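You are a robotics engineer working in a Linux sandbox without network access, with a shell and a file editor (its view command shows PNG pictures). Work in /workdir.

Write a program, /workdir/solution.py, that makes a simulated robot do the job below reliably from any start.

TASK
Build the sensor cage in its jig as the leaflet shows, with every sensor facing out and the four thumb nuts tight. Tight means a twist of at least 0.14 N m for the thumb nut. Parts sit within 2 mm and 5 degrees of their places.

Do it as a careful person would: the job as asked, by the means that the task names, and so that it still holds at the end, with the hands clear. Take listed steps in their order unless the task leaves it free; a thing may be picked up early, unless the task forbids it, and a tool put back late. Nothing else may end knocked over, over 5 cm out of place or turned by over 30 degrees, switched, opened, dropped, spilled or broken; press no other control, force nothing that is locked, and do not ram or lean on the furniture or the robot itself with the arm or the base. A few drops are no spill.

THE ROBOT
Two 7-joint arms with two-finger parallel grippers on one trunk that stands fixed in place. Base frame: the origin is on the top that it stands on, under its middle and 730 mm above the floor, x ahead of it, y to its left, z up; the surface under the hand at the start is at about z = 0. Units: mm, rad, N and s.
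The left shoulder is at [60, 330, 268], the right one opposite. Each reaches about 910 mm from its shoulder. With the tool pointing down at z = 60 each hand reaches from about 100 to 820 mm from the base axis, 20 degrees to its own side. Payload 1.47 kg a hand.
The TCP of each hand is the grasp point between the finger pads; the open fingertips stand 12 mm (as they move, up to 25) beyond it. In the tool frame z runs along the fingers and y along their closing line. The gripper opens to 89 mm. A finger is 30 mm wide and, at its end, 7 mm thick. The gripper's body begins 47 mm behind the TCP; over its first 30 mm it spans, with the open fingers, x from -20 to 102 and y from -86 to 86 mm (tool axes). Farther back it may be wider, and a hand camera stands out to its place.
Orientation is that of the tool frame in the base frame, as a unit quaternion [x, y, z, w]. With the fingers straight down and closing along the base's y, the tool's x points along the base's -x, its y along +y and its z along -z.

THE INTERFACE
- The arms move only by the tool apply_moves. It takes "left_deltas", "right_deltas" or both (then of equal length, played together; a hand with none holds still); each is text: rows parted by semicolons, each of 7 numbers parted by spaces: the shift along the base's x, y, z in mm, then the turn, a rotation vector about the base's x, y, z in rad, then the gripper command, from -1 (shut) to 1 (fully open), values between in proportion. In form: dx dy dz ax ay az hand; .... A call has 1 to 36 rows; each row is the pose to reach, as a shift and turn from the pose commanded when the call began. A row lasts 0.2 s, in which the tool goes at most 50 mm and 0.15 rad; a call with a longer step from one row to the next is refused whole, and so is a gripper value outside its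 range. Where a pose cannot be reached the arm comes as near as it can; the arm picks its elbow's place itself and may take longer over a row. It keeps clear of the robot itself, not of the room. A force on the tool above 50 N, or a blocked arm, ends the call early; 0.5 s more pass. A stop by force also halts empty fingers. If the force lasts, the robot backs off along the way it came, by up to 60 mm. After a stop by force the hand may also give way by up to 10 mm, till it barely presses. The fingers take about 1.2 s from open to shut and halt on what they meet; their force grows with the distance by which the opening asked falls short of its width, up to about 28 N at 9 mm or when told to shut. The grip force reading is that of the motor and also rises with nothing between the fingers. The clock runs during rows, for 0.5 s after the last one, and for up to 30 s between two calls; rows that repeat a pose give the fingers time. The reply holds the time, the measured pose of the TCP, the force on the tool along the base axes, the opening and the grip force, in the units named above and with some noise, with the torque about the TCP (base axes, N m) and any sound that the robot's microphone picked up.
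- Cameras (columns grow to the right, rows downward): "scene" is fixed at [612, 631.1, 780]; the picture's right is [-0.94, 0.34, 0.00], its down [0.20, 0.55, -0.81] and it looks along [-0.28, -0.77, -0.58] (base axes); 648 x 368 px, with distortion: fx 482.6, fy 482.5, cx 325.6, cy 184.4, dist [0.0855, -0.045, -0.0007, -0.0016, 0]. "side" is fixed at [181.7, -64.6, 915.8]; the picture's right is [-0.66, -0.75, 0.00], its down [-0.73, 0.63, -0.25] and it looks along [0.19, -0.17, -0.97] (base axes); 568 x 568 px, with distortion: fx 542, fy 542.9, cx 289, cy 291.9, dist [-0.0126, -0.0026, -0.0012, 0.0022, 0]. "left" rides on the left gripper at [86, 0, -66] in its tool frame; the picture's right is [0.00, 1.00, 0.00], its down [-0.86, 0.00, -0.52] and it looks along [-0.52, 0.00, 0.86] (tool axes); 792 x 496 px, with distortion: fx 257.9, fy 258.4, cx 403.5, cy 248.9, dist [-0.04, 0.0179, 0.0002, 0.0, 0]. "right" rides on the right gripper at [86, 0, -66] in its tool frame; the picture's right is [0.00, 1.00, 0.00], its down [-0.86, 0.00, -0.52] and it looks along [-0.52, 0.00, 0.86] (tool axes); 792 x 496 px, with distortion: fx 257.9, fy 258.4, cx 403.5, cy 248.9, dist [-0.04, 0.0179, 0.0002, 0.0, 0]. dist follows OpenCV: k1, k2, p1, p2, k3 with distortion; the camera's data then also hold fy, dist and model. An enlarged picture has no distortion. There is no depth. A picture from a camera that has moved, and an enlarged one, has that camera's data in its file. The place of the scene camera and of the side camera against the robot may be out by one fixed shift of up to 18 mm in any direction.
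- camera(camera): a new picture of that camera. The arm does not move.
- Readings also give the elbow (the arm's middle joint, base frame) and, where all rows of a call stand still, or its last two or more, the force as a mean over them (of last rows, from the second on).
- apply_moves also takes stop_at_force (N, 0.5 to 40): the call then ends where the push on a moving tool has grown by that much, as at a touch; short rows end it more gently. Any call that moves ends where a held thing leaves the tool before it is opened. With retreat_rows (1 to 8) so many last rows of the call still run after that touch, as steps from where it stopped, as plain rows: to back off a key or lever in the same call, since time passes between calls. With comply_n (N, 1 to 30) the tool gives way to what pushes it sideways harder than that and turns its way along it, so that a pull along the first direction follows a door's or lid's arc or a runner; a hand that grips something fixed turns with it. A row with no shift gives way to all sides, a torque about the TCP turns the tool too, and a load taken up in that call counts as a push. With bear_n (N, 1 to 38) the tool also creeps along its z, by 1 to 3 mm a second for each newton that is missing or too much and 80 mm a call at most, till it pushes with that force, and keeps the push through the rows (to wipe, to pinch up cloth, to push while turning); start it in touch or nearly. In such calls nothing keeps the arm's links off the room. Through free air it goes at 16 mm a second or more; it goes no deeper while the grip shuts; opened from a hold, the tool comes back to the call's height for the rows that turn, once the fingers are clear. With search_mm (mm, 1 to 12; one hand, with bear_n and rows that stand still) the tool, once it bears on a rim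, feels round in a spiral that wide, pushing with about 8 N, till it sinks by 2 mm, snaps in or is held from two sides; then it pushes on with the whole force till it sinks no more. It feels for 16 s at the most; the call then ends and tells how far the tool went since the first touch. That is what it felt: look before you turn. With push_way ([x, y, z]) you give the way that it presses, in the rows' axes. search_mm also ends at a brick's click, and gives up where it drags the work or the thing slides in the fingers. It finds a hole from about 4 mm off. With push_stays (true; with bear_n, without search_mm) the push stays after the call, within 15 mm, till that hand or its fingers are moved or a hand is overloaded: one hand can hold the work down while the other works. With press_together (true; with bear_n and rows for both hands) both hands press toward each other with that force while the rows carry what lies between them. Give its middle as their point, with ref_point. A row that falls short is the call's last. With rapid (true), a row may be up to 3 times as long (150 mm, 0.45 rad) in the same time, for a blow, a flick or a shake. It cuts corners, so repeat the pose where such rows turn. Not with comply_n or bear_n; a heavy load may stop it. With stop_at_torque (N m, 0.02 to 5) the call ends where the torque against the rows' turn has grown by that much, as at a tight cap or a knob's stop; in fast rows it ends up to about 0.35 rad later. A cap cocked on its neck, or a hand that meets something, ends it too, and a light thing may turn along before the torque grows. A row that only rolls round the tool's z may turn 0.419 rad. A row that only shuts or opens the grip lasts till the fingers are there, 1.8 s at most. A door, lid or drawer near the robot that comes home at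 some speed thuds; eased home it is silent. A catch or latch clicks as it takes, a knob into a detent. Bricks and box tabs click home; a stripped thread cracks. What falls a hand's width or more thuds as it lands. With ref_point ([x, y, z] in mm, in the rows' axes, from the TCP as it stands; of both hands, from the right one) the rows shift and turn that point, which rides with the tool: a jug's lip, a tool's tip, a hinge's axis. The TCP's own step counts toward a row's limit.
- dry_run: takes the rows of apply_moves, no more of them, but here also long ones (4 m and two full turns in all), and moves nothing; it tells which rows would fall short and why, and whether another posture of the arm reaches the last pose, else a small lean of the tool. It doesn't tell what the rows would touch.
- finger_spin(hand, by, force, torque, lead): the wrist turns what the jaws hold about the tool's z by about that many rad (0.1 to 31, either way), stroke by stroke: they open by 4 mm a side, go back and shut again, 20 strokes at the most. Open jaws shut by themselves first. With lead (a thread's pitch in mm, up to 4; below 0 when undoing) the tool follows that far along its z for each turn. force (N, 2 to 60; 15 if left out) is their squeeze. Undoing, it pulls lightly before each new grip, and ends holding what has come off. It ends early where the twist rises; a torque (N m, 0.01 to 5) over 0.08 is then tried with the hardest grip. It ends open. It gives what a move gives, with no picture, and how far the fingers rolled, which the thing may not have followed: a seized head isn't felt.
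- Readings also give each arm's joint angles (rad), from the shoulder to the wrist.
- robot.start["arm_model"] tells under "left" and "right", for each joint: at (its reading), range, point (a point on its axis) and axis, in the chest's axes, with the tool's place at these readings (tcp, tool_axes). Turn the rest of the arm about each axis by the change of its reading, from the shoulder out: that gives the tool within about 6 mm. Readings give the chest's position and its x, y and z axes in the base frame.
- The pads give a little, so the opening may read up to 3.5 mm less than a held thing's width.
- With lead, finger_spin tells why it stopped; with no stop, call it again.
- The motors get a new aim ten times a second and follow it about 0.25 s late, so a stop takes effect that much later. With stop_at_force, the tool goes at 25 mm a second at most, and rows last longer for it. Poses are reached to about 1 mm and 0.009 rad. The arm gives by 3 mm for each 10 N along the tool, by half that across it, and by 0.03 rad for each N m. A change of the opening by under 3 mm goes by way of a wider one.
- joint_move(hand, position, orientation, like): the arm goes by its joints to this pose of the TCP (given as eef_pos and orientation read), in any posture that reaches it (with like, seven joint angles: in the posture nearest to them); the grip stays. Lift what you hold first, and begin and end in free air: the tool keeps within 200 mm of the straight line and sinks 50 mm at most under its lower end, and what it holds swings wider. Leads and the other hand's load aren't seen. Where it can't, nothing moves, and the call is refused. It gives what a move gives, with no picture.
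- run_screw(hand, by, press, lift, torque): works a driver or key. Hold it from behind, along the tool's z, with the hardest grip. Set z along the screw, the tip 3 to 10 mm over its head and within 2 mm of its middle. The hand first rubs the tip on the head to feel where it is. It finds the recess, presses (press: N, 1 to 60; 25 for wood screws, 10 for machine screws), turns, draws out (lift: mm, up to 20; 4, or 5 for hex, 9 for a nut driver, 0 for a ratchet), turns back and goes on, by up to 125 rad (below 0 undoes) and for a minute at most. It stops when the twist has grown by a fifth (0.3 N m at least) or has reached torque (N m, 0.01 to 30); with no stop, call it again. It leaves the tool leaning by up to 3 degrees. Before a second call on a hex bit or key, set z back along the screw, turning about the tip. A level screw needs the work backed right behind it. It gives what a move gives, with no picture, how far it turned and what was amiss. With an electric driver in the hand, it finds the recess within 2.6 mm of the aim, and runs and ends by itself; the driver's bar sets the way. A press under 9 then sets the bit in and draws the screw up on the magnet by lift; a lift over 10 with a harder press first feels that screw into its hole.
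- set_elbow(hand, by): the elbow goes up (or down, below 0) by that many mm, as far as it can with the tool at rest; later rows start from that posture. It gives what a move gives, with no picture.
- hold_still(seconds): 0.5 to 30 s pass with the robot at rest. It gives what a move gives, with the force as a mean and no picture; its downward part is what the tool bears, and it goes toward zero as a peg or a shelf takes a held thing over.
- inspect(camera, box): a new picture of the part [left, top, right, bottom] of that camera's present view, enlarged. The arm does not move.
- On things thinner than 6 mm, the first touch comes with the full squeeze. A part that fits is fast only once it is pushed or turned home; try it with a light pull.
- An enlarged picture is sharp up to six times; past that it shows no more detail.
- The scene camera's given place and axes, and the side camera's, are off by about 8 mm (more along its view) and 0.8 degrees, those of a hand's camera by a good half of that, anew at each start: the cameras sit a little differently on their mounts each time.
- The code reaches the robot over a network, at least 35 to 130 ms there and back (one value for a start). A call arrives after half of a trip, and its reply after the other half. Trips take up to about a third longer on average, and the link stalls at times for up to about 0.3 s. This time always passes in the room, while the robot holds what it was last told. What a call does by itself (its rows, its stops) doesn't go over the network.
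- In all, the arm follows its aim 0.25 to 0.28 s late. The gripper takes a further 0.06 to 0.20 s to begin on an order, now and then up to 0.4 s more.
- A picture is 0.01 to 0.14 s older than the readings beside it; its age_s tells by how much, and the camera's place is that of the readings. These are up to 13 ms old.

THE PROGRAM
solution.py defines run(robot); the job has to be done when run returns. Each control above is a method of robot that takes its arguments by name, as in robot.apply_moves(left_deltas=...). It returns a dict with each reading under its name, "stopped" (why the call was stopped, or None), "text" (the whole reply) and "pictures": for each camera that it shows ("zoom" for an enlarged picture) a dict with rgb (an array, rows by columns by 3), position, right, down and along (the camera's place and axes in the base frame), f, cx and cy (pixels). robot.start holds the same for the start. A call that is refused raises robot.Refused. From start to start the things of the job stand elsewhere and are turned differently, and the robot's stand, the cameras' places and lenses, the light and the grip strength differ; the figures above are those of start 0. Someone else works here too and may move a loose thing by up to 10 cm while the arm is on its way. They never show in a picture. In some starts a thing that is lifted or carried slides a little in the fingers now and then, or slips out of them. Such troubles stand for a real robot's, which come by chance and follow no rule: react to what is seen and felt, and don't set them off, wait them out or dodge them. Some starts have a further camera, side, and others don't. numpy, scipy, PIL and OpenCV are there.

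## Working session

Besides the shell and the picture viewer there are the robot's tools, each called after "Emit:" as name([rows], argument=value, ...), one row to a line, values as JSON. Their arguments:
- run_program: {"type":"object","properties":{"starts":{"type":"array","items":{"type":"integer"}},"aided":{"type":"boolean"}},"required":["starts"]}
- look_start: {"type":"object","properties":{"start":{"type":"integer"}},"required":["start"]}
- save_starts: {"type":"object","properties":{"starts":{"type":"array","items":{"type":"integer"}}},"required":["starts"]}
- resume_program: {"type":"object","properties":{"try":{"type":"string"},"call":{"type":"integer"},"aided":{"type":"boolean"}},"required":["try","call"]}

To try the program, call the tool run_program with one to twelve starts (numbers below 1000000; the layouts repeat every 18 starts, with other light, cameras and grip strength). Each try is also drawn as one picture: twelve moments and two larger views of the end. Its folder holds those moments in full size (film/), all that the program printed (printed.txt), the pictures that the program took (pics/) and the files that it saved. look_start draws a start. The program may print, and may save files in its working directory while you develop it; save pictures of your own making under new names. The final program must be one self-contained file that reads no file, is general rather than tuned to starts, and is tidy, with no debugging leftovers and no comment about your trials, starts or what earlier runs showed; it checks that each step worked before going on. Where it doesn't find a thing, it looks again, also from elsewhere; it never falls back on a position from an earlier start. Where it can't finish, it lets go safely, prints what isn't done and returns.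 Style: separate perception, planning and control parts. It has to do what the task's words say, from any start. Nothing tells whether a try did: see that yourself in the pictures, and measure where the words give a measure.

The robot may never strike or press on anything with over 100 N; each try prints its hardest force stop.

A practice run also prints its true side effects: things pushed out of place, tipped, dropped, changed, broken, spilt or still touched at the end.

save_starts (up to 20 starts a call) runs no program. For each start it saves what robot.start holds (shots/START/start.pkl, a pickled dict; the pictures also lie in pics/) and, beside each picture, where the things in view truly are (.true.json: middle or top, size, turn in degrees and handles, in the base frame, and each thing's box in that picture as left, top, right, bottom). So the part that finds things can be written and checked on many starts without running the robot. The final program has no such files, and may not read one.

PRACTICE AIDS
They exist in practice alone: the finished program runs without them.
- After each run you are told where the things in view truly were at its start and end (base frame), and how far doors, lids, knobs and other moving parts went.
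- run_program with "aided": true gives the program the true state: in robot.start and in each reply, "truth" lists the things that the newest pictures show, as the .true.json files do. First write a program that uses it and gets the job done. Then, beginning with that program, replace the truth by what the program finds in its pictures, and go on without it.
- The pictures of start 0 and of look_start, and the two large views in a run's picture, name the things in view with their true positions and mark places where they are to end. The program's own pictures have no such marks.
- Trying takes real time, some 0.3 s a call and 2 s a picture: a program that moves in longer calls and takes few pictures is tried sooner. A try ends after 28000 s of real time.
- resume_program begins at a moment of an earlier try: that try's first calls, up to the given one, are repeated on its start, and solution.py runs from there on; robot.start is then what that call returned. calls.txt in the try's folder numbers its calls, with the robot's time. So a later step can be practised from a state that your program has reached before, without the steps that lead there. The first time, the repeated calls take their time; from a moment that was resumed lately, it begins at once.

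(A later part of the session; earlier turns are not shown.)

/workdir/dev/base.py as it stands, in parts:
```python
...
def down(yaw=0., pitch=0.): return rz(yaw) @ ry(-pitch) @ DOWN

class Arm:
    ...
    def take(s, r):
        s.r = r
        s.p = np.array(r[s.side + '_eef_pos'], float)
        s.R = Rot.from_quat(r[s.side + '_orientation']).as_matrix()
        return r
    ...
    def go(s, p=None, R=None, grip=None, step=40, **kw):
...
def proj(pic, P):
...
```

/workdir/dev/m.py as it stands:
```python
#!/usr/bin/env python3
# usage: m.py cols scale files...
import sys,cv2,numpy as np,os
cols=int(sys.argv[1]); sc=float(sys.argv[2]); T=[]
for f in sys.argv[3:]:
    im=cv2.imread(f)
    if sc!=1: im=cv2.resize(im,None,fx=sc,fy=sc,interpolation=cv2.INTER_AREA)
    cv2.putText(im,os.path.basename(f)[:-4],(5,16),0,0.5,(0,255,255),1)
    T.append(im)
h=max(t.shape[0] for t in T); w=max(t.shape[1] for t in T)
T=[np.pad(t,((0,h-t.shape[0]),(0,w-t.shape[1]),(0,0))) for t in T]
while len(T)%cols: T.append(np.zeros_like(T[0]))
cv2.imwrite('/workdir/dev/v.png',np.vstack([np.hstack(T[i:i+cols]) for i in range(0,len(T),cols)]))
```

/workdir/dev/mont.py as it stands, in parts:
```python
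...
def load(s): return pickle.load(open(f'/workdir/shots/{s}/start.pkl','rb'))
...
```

View /workdir/dev/v.png

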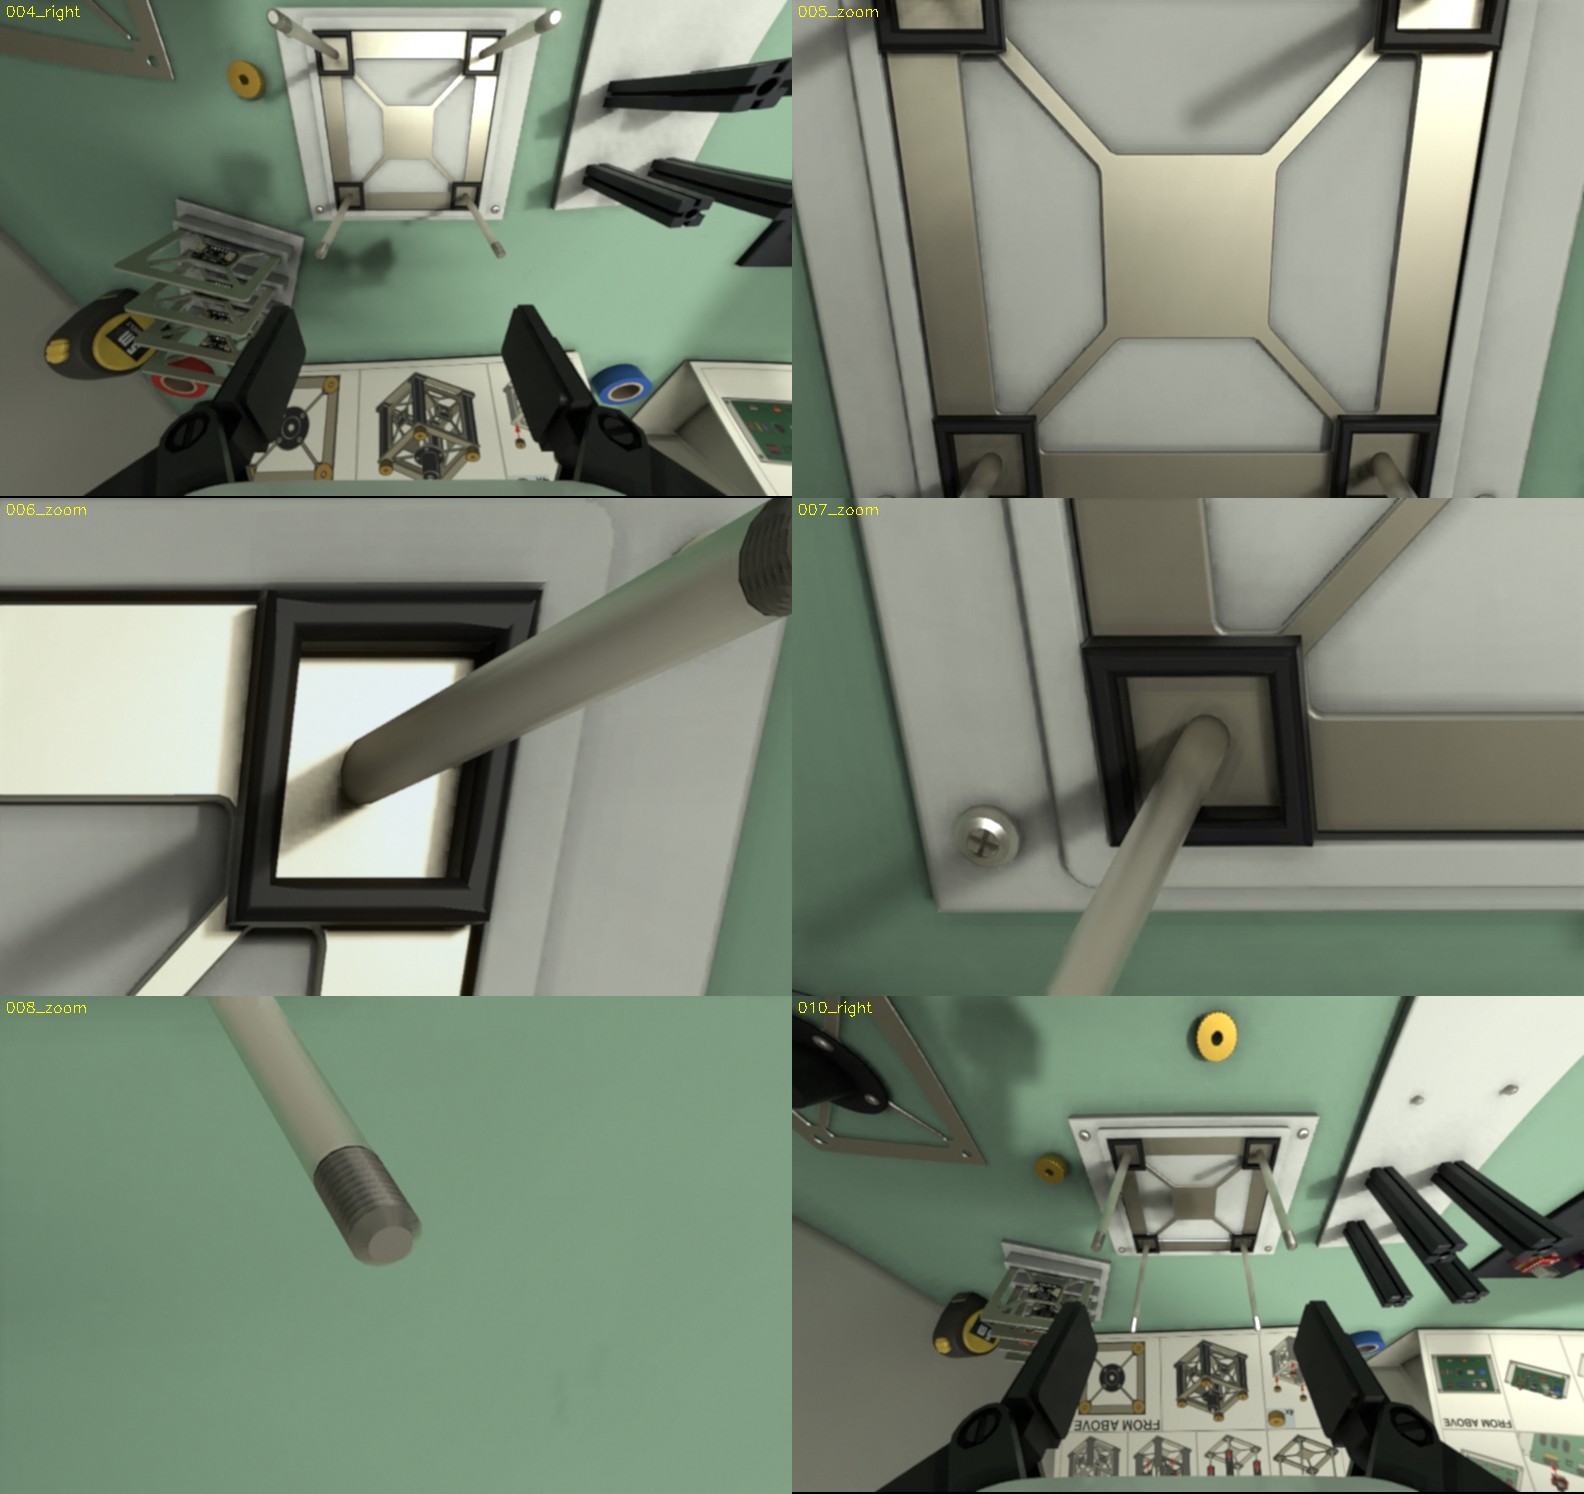

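```bash
cd /workdir/runs/003_start4/pics; ../../../dev/m.py 2 1 011_zoom.png 012_zoom.png 013_zoom.png 017_zoom.png 018_zoom.png 023_zoom.png; cp /workdir/dev/v.png /workdir/dev/v1.png;  ../../../dev/m.py 2 1 028_zoom.png 029_zoom.png 033_zoom.png 036_zoom.png 037_zoom.png 042_zoom.png 044_right.png 045_zoom.png
```

```text
(no output)
```

View /workdir/dev/v1.png

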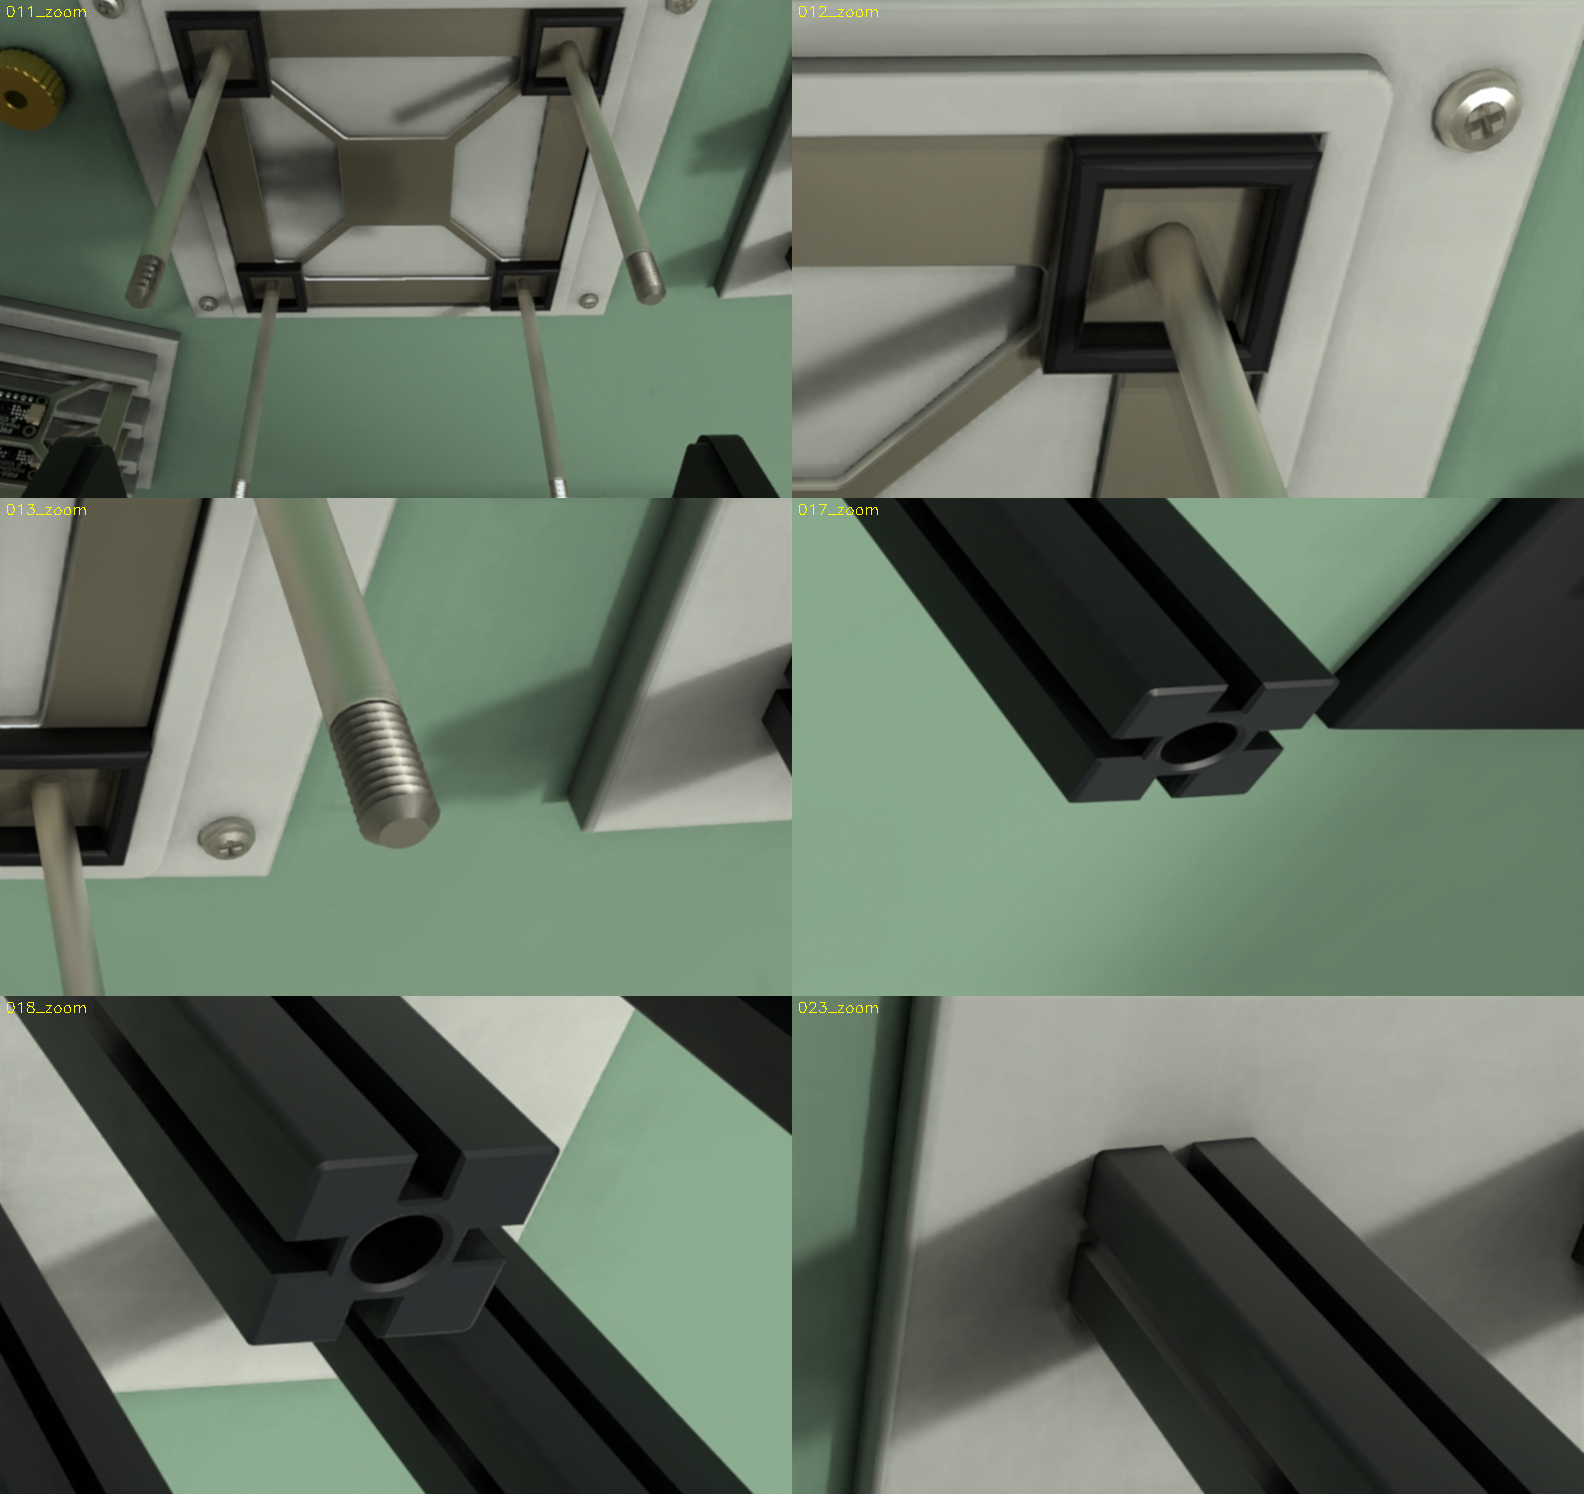

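View /workdir/dev/v.png

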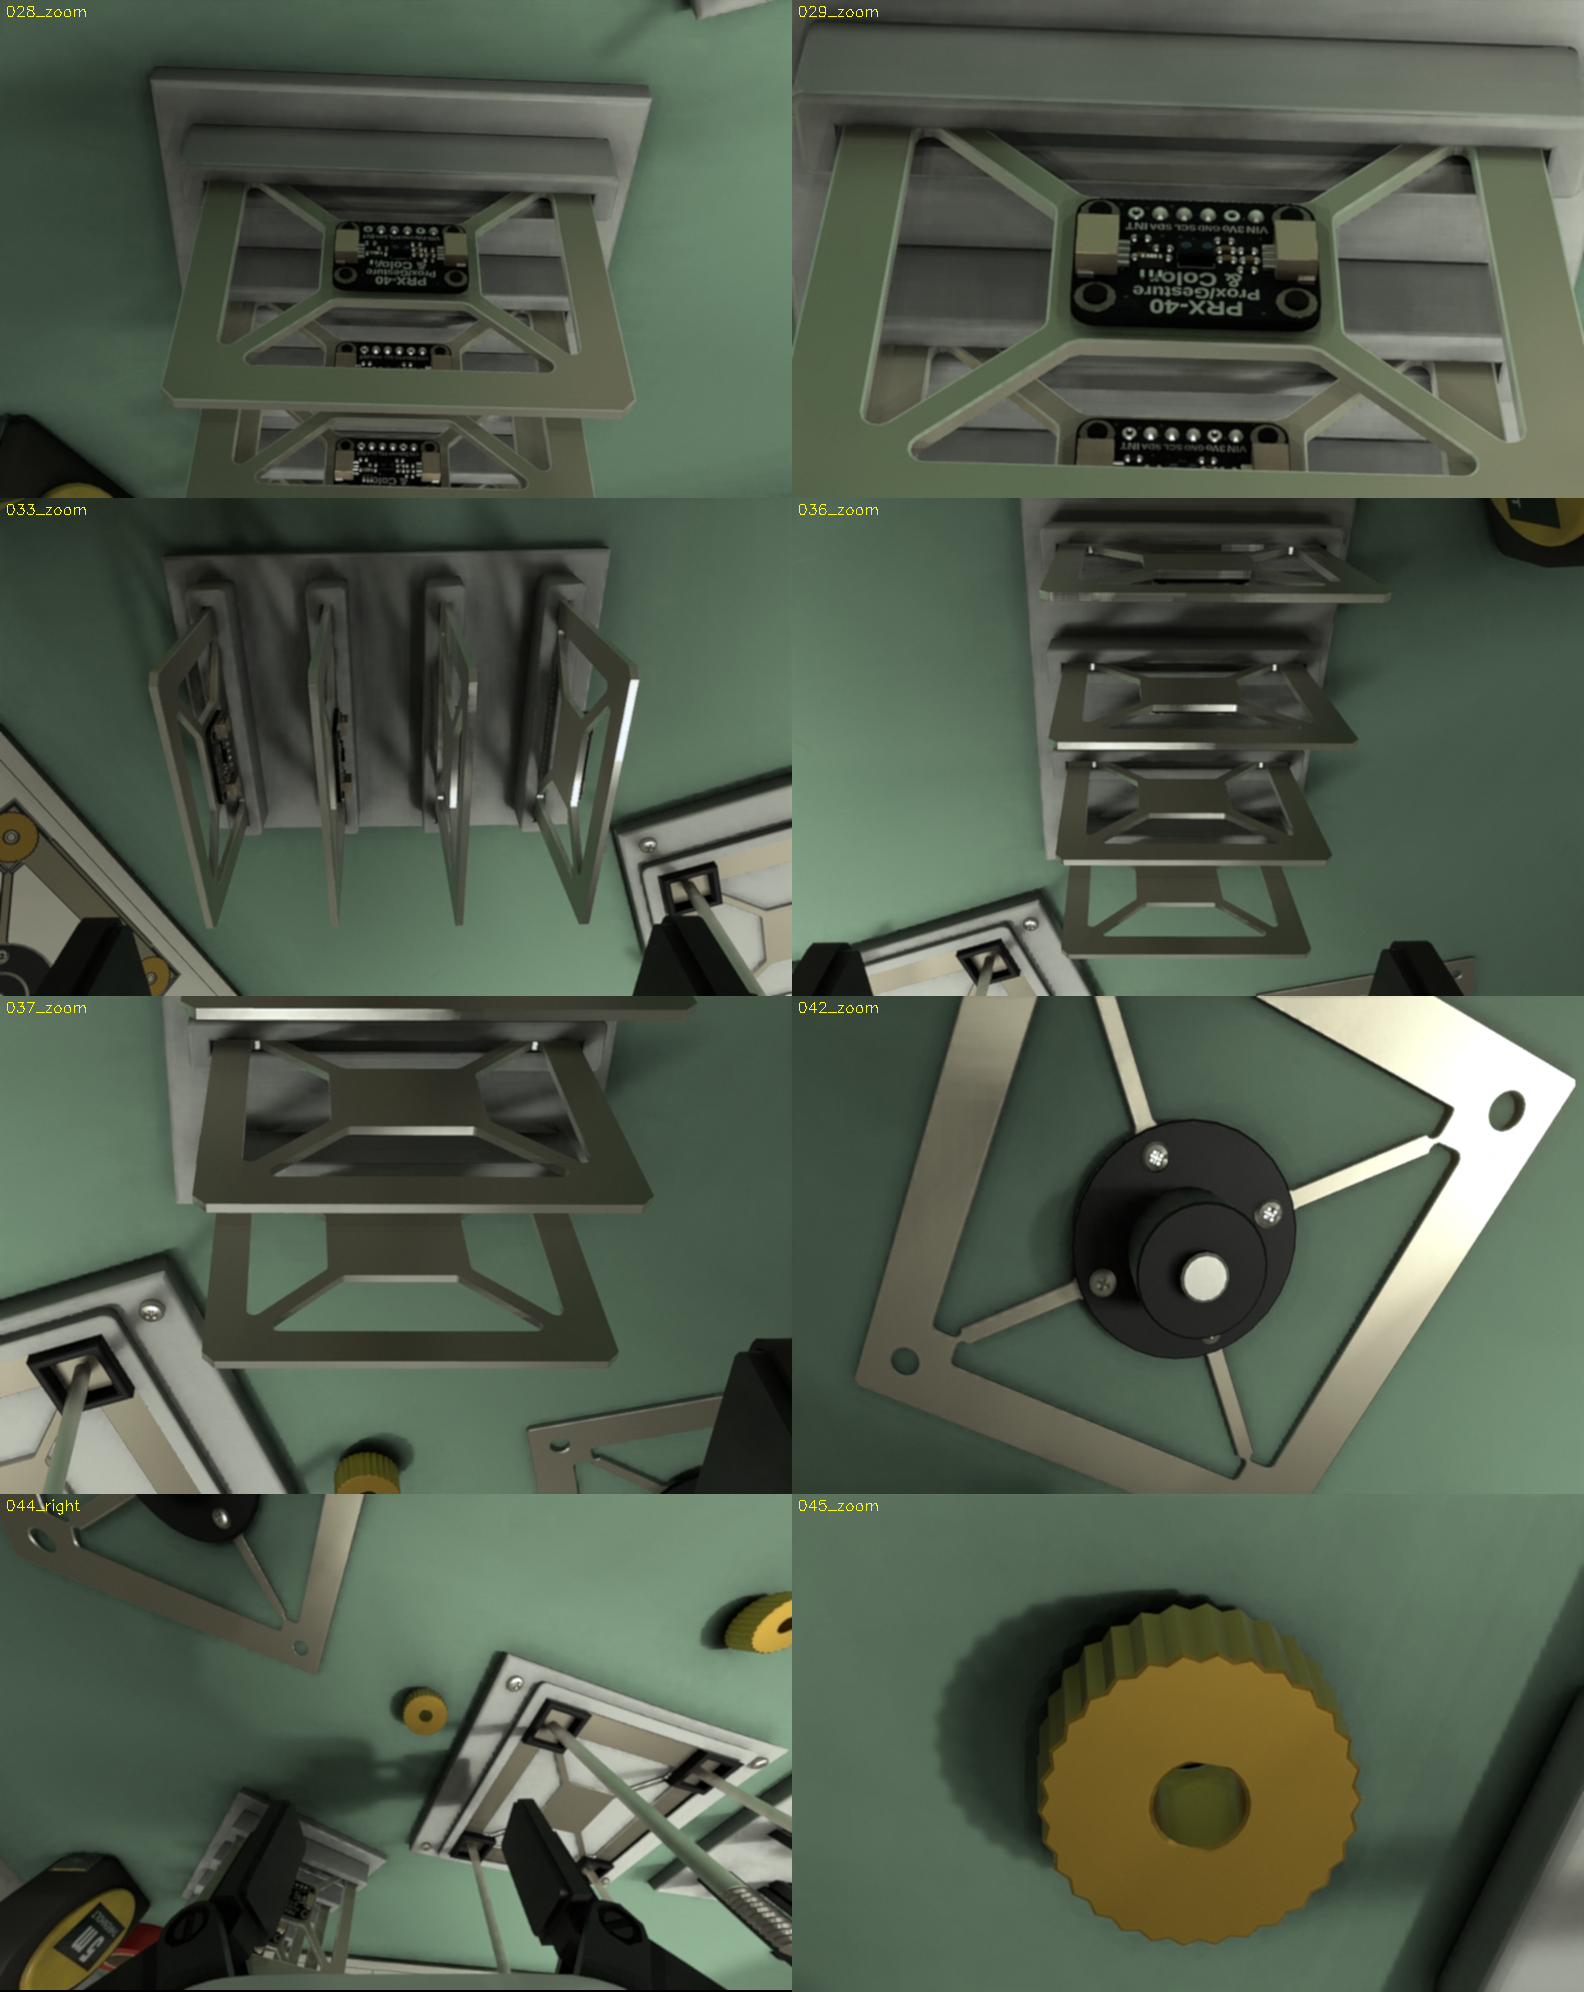

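View /workdir/dev/m_right.png

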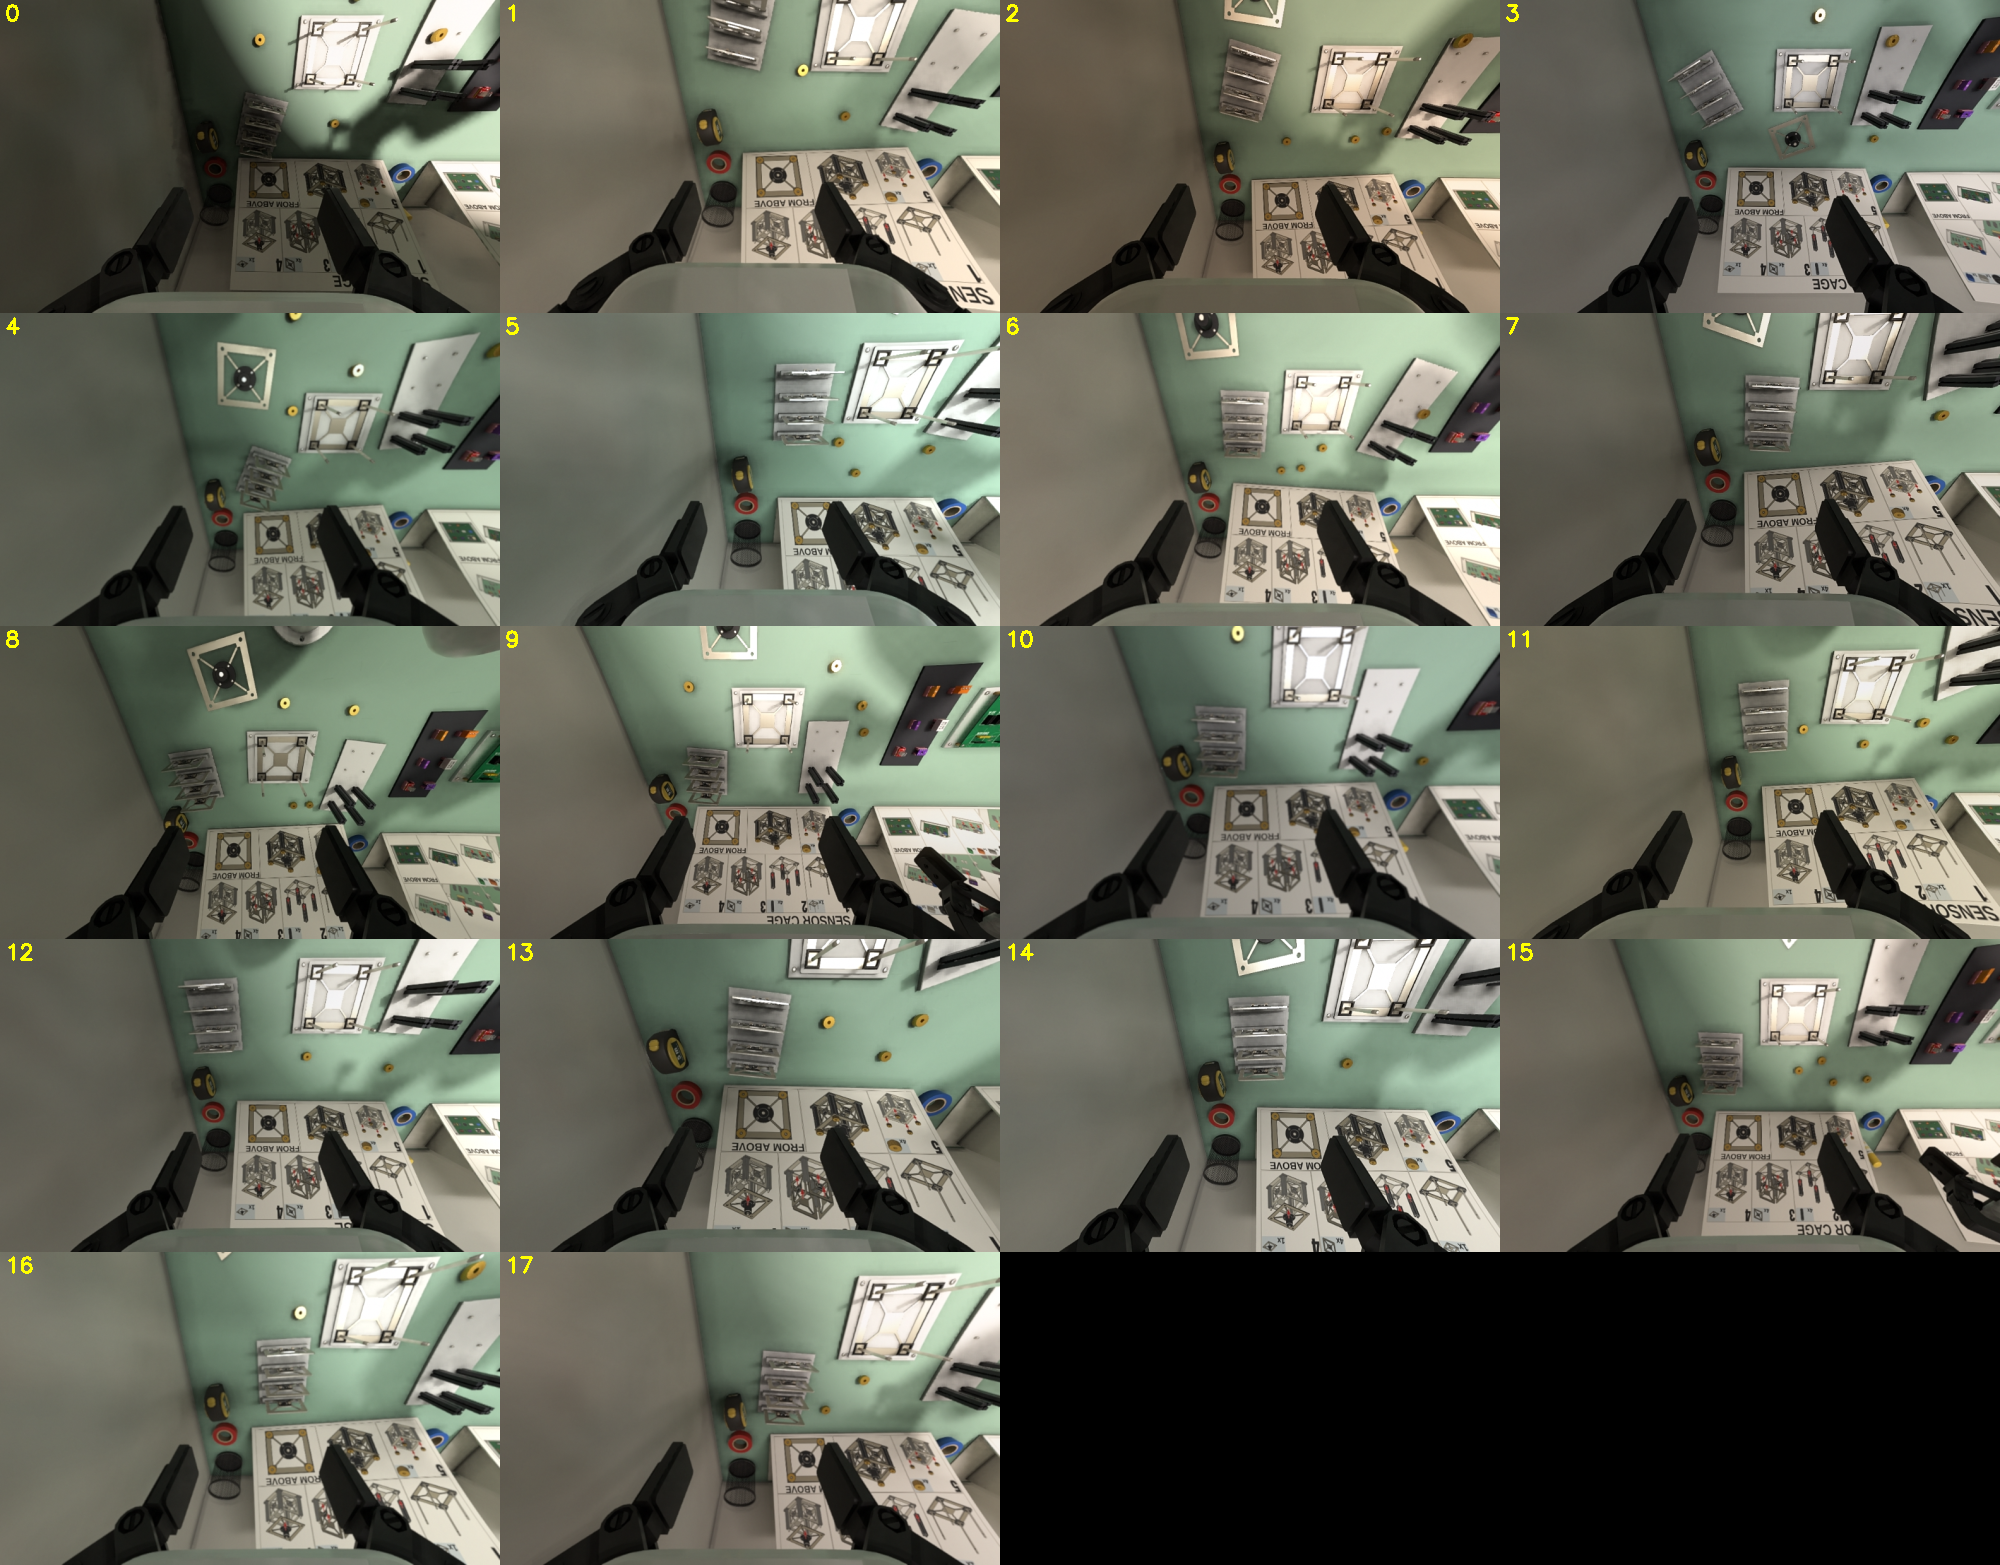

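```bash
cd /workdir; cat dev/base.py > solution.py; cat >> solution.py <<'EOF'

def run(robot):
    L, R = Arm(robot, 'left'), Arm(robot, 'right')
    r = L.go([350, 400, 330])
    J = np.array([336., -150, 30])
    data = []
    R.go([336, -200, 280], down(0.3))
    for yaw, elev, dist in [(0.3, 85, 190), (0.8, 60, 220), (1.57, 85, 190), (1.57, 55, 230), (2.4, 70, 200), (3.14, 85, 190), (3.14, 60, 230), (3.9, 70, 200), (4.71, 85, 190), (4.71, 65, 220), (3.14, 85, 300), (1.57, 85, 300), (0.3, 60, 300)]:
        pitch = math.radians(max(0, 59 - elev) if elev < 80 else 0)
        Rm = down(yaw, pitch)
        e = math.radians(elev)
        cam = J - dist * np.array([math.cos(yaw) * math.cos(e), math.sin(yaw) * math.cos(e), -math.sin(e)])
        p = cam - Rm @ np.array([86, 0, -66.])
        # turn in small parts so that it goes the right way round
        cur = math.atan2(-R.R[1, 0], -R.R[0, 0]); cur = (cur + 0.8) % (2 * math.pi) - 0.8
        if abs(yaw - cur) > 2.5: R.go(None, down((yaw + cur) / 2))
        r = R.go(p, Rm)
        e1 = R.p - p, Rot.from_matrix(R.R @ Rm.T).as_rotvec()
        r = R.take(robot.hold_still(seconds=1.0))
        e2 = R.p - p
        r = R.go(p, Rm)
        print(yaw, elev, np.round(e1[0], 1), np.round(e1[1], 3), np.round(e2, 1), np.round(R.p - p, 1), np.round(Rot.from_matrix(R.R @ Rm.T).as_rotvec(), 3), r['right_joint angles'], r['right_elbow'], r['stopped'])
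        r = R.take(robot.hold_still(seconds=0.5))
        pic = robot.camera(camera='right')['pictures']['right']
        c = np.array([[x, y, z] for x in (-60, 60) for y in (-60, 60) for z in (-25, 0)]) + J
        uv = proj(pic, c)
        lo, hi = np.maximum(uv.min(0), 0), np.minimum(uv.max(0), [792, 496])
        z = robot.inspect(camera='right', box=[int(lo[0]), int(lo[1]), int(hi[0]), int(hi[1])])['pictures']['zoom']
        data.append((r, pic, z))
    pickle.dump(data, open('calib.pkl', 'wb'))
EOF
```

```text
(no output)
```

Emit:
run_program(starts=[4])

```text
start 4: the program ran to its end; ended at 93 s after 80 calls; force stops 0; side effects: none; picture: runs/004_start4/film.png
truly, at the start (base frame, mm): corner post middle [307.0, 34.0, 46.0], turned -85.0 degrees; sensor panel middle [413.0, -292.0, 41.0], turned -110.0 degrees; corner post middle [311.0, -14.0, 46.0], turned -85.0 degrees; sensor panel middle [447.0, -304.0, 41.0], turned -110.0 degrees; corner post middle [359.0, 38.0, 46.0], turned -85.0 degrees; sensor panel middle [481.0, -317.0, 41.0], turned -110.0 degrees; corner post middle [363.0, -10.0, 46.0], turned -85.0 degrees; sensor panel middle [515.0, -329.0, 41.0], turned -110.0 degrees; slip ring panel middle [246.0, -350.0, 17.0], turned -96.0 degrees; thumb nut middle [231.0, -138.0, 6.0], turned -45.0 degrees; thumb nut middle [304.0, -252.0, 6.0], turned -82.0 degrees; thumb nut middle [206.0, 92.0, 6.0], turned -110.0 degrees; thumb nut middle [150.0, -265.0, 6.0], turned -156.0 degrees; panel rack middle [467.0, -312.0, 10.0], turned -110.0 degrees; cage base middle [336.0, -150.0, 52.0], turned -90.0 degrees; tape measure middle [516.0, -435.0, 33.0], turned -170.0 degrees
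truly, at the end (base frame, mm): corner post middle [307.0, 34.0, 46.0], turned -85.0 degrees; sensor panel middle [413.0, -292.0, 41.0], turned -110.0 degrees; corner post middle [311.0, -14.0, 46.0], turned -85.0 degrees; sensor panel middle [447.0, -304.0, 41.0], turned -110.0 degrees; corner post middle [359.0, 38.0, 46.0], turned -85.0 degrees; sensor panel middle [481.0, -317.0, 41.0], turned -110.0 degrees; corner post middle [363.0, -10.0, 46.0], turned -85.0 degrees; sensor panel middle [515.0, -329.0, 41.0], turned -110.0 degrees; slip ring panel middle [246.0, -350.0, 17.0], turned -96.0 degrees; thumb nut middle [231.0, -138.0, 6.0], turned -45.0 degrees; thumb nut middle [304.0, -252.0, 6.0], turned -82.0 degrees; thumb nut middle [206.0, 92.0, 6.0], turned -110.0 degrees; thumb nut middle [150.0, -265.0, 6.0], turned -156.0 degrees; cage base middle [336.0, -150.0, 52.0], turned -90.0 degrees; peg board middle [287.0, 8.0, 12.0], turned -85.0 degrees; panel rack middle [467.0, -312.0, 10.0], turned -110.0 degrees
0.3 85 [0.2 0.1 5.1] [ 0.004  0.001 -0.003] [ 0.3 -0.   5.1] [ 1.2 -0.  -1.8] [-0.003 -0.005  0.005] [-1.07, -1.136, 1.312, 2.327, 1.08, 1.445, 2.555] [-21.1, -76.1, 403.2] None
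0.8 60 [-1.1  0.5 -1.4] [ 0.     0.004 -0.005] [-0.9  0.6 -1.4] [ 1.   0.1 -0.2] [-0.006 -0.     0.006] [-0.693, -1.112, 1.1, 2.621, 0.942, 1.386, 2.112] [-102.9, -134.0, 419.6] None
1.57 85 [ 0.1  1.  -0.6] [ 0.004  0.001 -0.002] [ 0.1  0.8 -0.6] [-0.1 -0.8  0.1] [-0.003 -0.003 -0.002] [-0.693, -0.93, 1.258, 2.433, 0.922, 1.269, 1.588] [-80.5, -150.1, 453.7] None
1.57 55 [ 0.  -1.3 -2.1] [-0.     0.001  0.005] [ 0. -1. -2.] [0.1 0.  0.6] [-0.     0.002 -0.003] [-0.672, -0.922, 0.995, 2.651, 0.859, 1.255, 1.312] [-83.0, -161.5, 468.3] None
2.4 70 [0.3 1.5 1.2] [0.001 0.002 0.001] [0.3 1.5 1.2] [-0.  -0.1  0.3] [0.001 0.002 0.001] [-0.506, -0.805, 1.061, 2.601, 0.763, 1.147, 0.75] [-88.6, -196.4, 488.9] None
3.14 85 [-0.3 -1.1  0.1] [ 0.002 -0.002 -0.002] [-0.3 -1.   0.2] [0.1 0.6 0.2] [ 0.002 -0.002 -0.002] [-0.162, -0.892, 0.845, 2.763, 0.688, 1.166, 0.147] [-138.1, -257.1, 476.4] None
3.14 60 [ 1.4 -0.1 -2. ] [0.004 0.004 0.008] [ 1.2 -0.1 -2. ] [-0.6 -0.7  0.8] [-0.004 -0.004 -0.002] [-0.49, -0.552, 0.972, 2.525, 0.529, 1.018, 0.112] [-31.5, -233.1, 533.4] None
3.9 70 [-0.6  1.4  1.2] [ 0.  0. -0.] [-0.6  1.4  1.3] [ 0.5 -0.3  0.2] [ 0.  0. -0.] [-0.22, -0.604, 0.771, 2.674, 0.494, 0.988, -0.59] [-65.2, -263.0, 533.3] None
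4.71 85 [ 0.3 -1.1 -1.4] [-0.003  0.    -0.003] [ 0.4 -1.1 -1.3] [0.6 0.3 0.9] [-0.003  0.    -0.003] [-0.119, -0.571, 0.499, 2.726, 0.321, 0.953, -1.445] [-56.6, -289.0, 538.2] None
4.71 65 [-1.   0.8 -0.1] [-0.003  0.     0.005] [-1.   0.5 -0.2] [-0.3 -0.5 -0.3] [ 0.004 -0.007 -0.003] [-0.059, -0.48, 0.635, 2.611, 0.344, 0.948, -1.25] [-37.1, -292.2, 551.5] None
3.14 85 [0.2 0.7 1. ] [ 0.002 -0.     0.004] [0.2 0.7 0.9] [-0.2 -0.1  0. ] [ 0.002 -0.     0.004] [-0.297, -0.972, 0.695, 2.492, 0.56, 1.504, 0.098] [-142.6, -232.0, 468.5] None
1.57 85 [ 0.6 -0.9 -0.4] [-0.006  0.    -0.002] [ 0.5 -1.  -0.5] [ 0.1 -0.1  0.3] [ 0.006 -0.     0.001] [-0.794, -1.08, 1.007, 2.234, 0.852, 1.653, 1.51] [-82.4, -126.4, 430.0] None
0.3 60 [-0.4  0.1 -0.1] [-0.003 -0.005 -0.003] [-0.3  0.2 -0.1] [-0.3  0.3 -0. ] [-0.001  0.004 -0.001] [-0.759, -1.44, 0.866, 2.559, 0.89, 1.822, 2.531] [-120.7, -103.6, 337.7] None
```

```bash
cd /workdir/runs/004_start4; ls; cd pics; ../../../dev/m.py 4 0.55 $(ls *zoom.png | head -12); python3 -c "
import pickle
d=pickle.load(open('../calib.pkl','rb'))
for r,p,z in d: print(z['rgb'].shape, z['f'], z['cx'], z['cy'], p['position']-z['position'])
"
```

```text
calib.pkl
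calls.txt
film
film.png
pics
printed.txt
solution.py
(498, 792, 3) 557.8 363.9 549.7 [0. 0. 0.]
(498, 792, 3) 696.1 395.9 316.1 [0. 0. 0.]
(498, 792, 3) 622.9 399.6 596.8 [0. 0. 0.]
(498, 792, 3) 1039.8 404.1 311.7 [0. 0. 0.]
(498, 792, 3) 571.8 401.6 419.8 [0.  0.1 0. ]
(498, 792, 3) 616.8 394.7 598.1 [0. 0. 0.]
(498, 792, 3) 1007.2 403.9 321.6 [0. 0. 0.]
(498, 792, 3) 572.0 397.0 417.6 [0. 0. 0.]
(498, 792, 3) 619.9 398.4 596.3 [0. 0. 0.]
(498, 792, 3) 938.3 399.6 391.8 [-0.1  0.   0. ]
(498, 792, 3) 985.2 394.1 765.4 [0. 0. 0.]
(498, 792, 3) 985.2 401.8 769.1 [0. 0. 0.]
(498, 792, 3) 1076.1 383.3 309.6 [0. 0. 0.]
```

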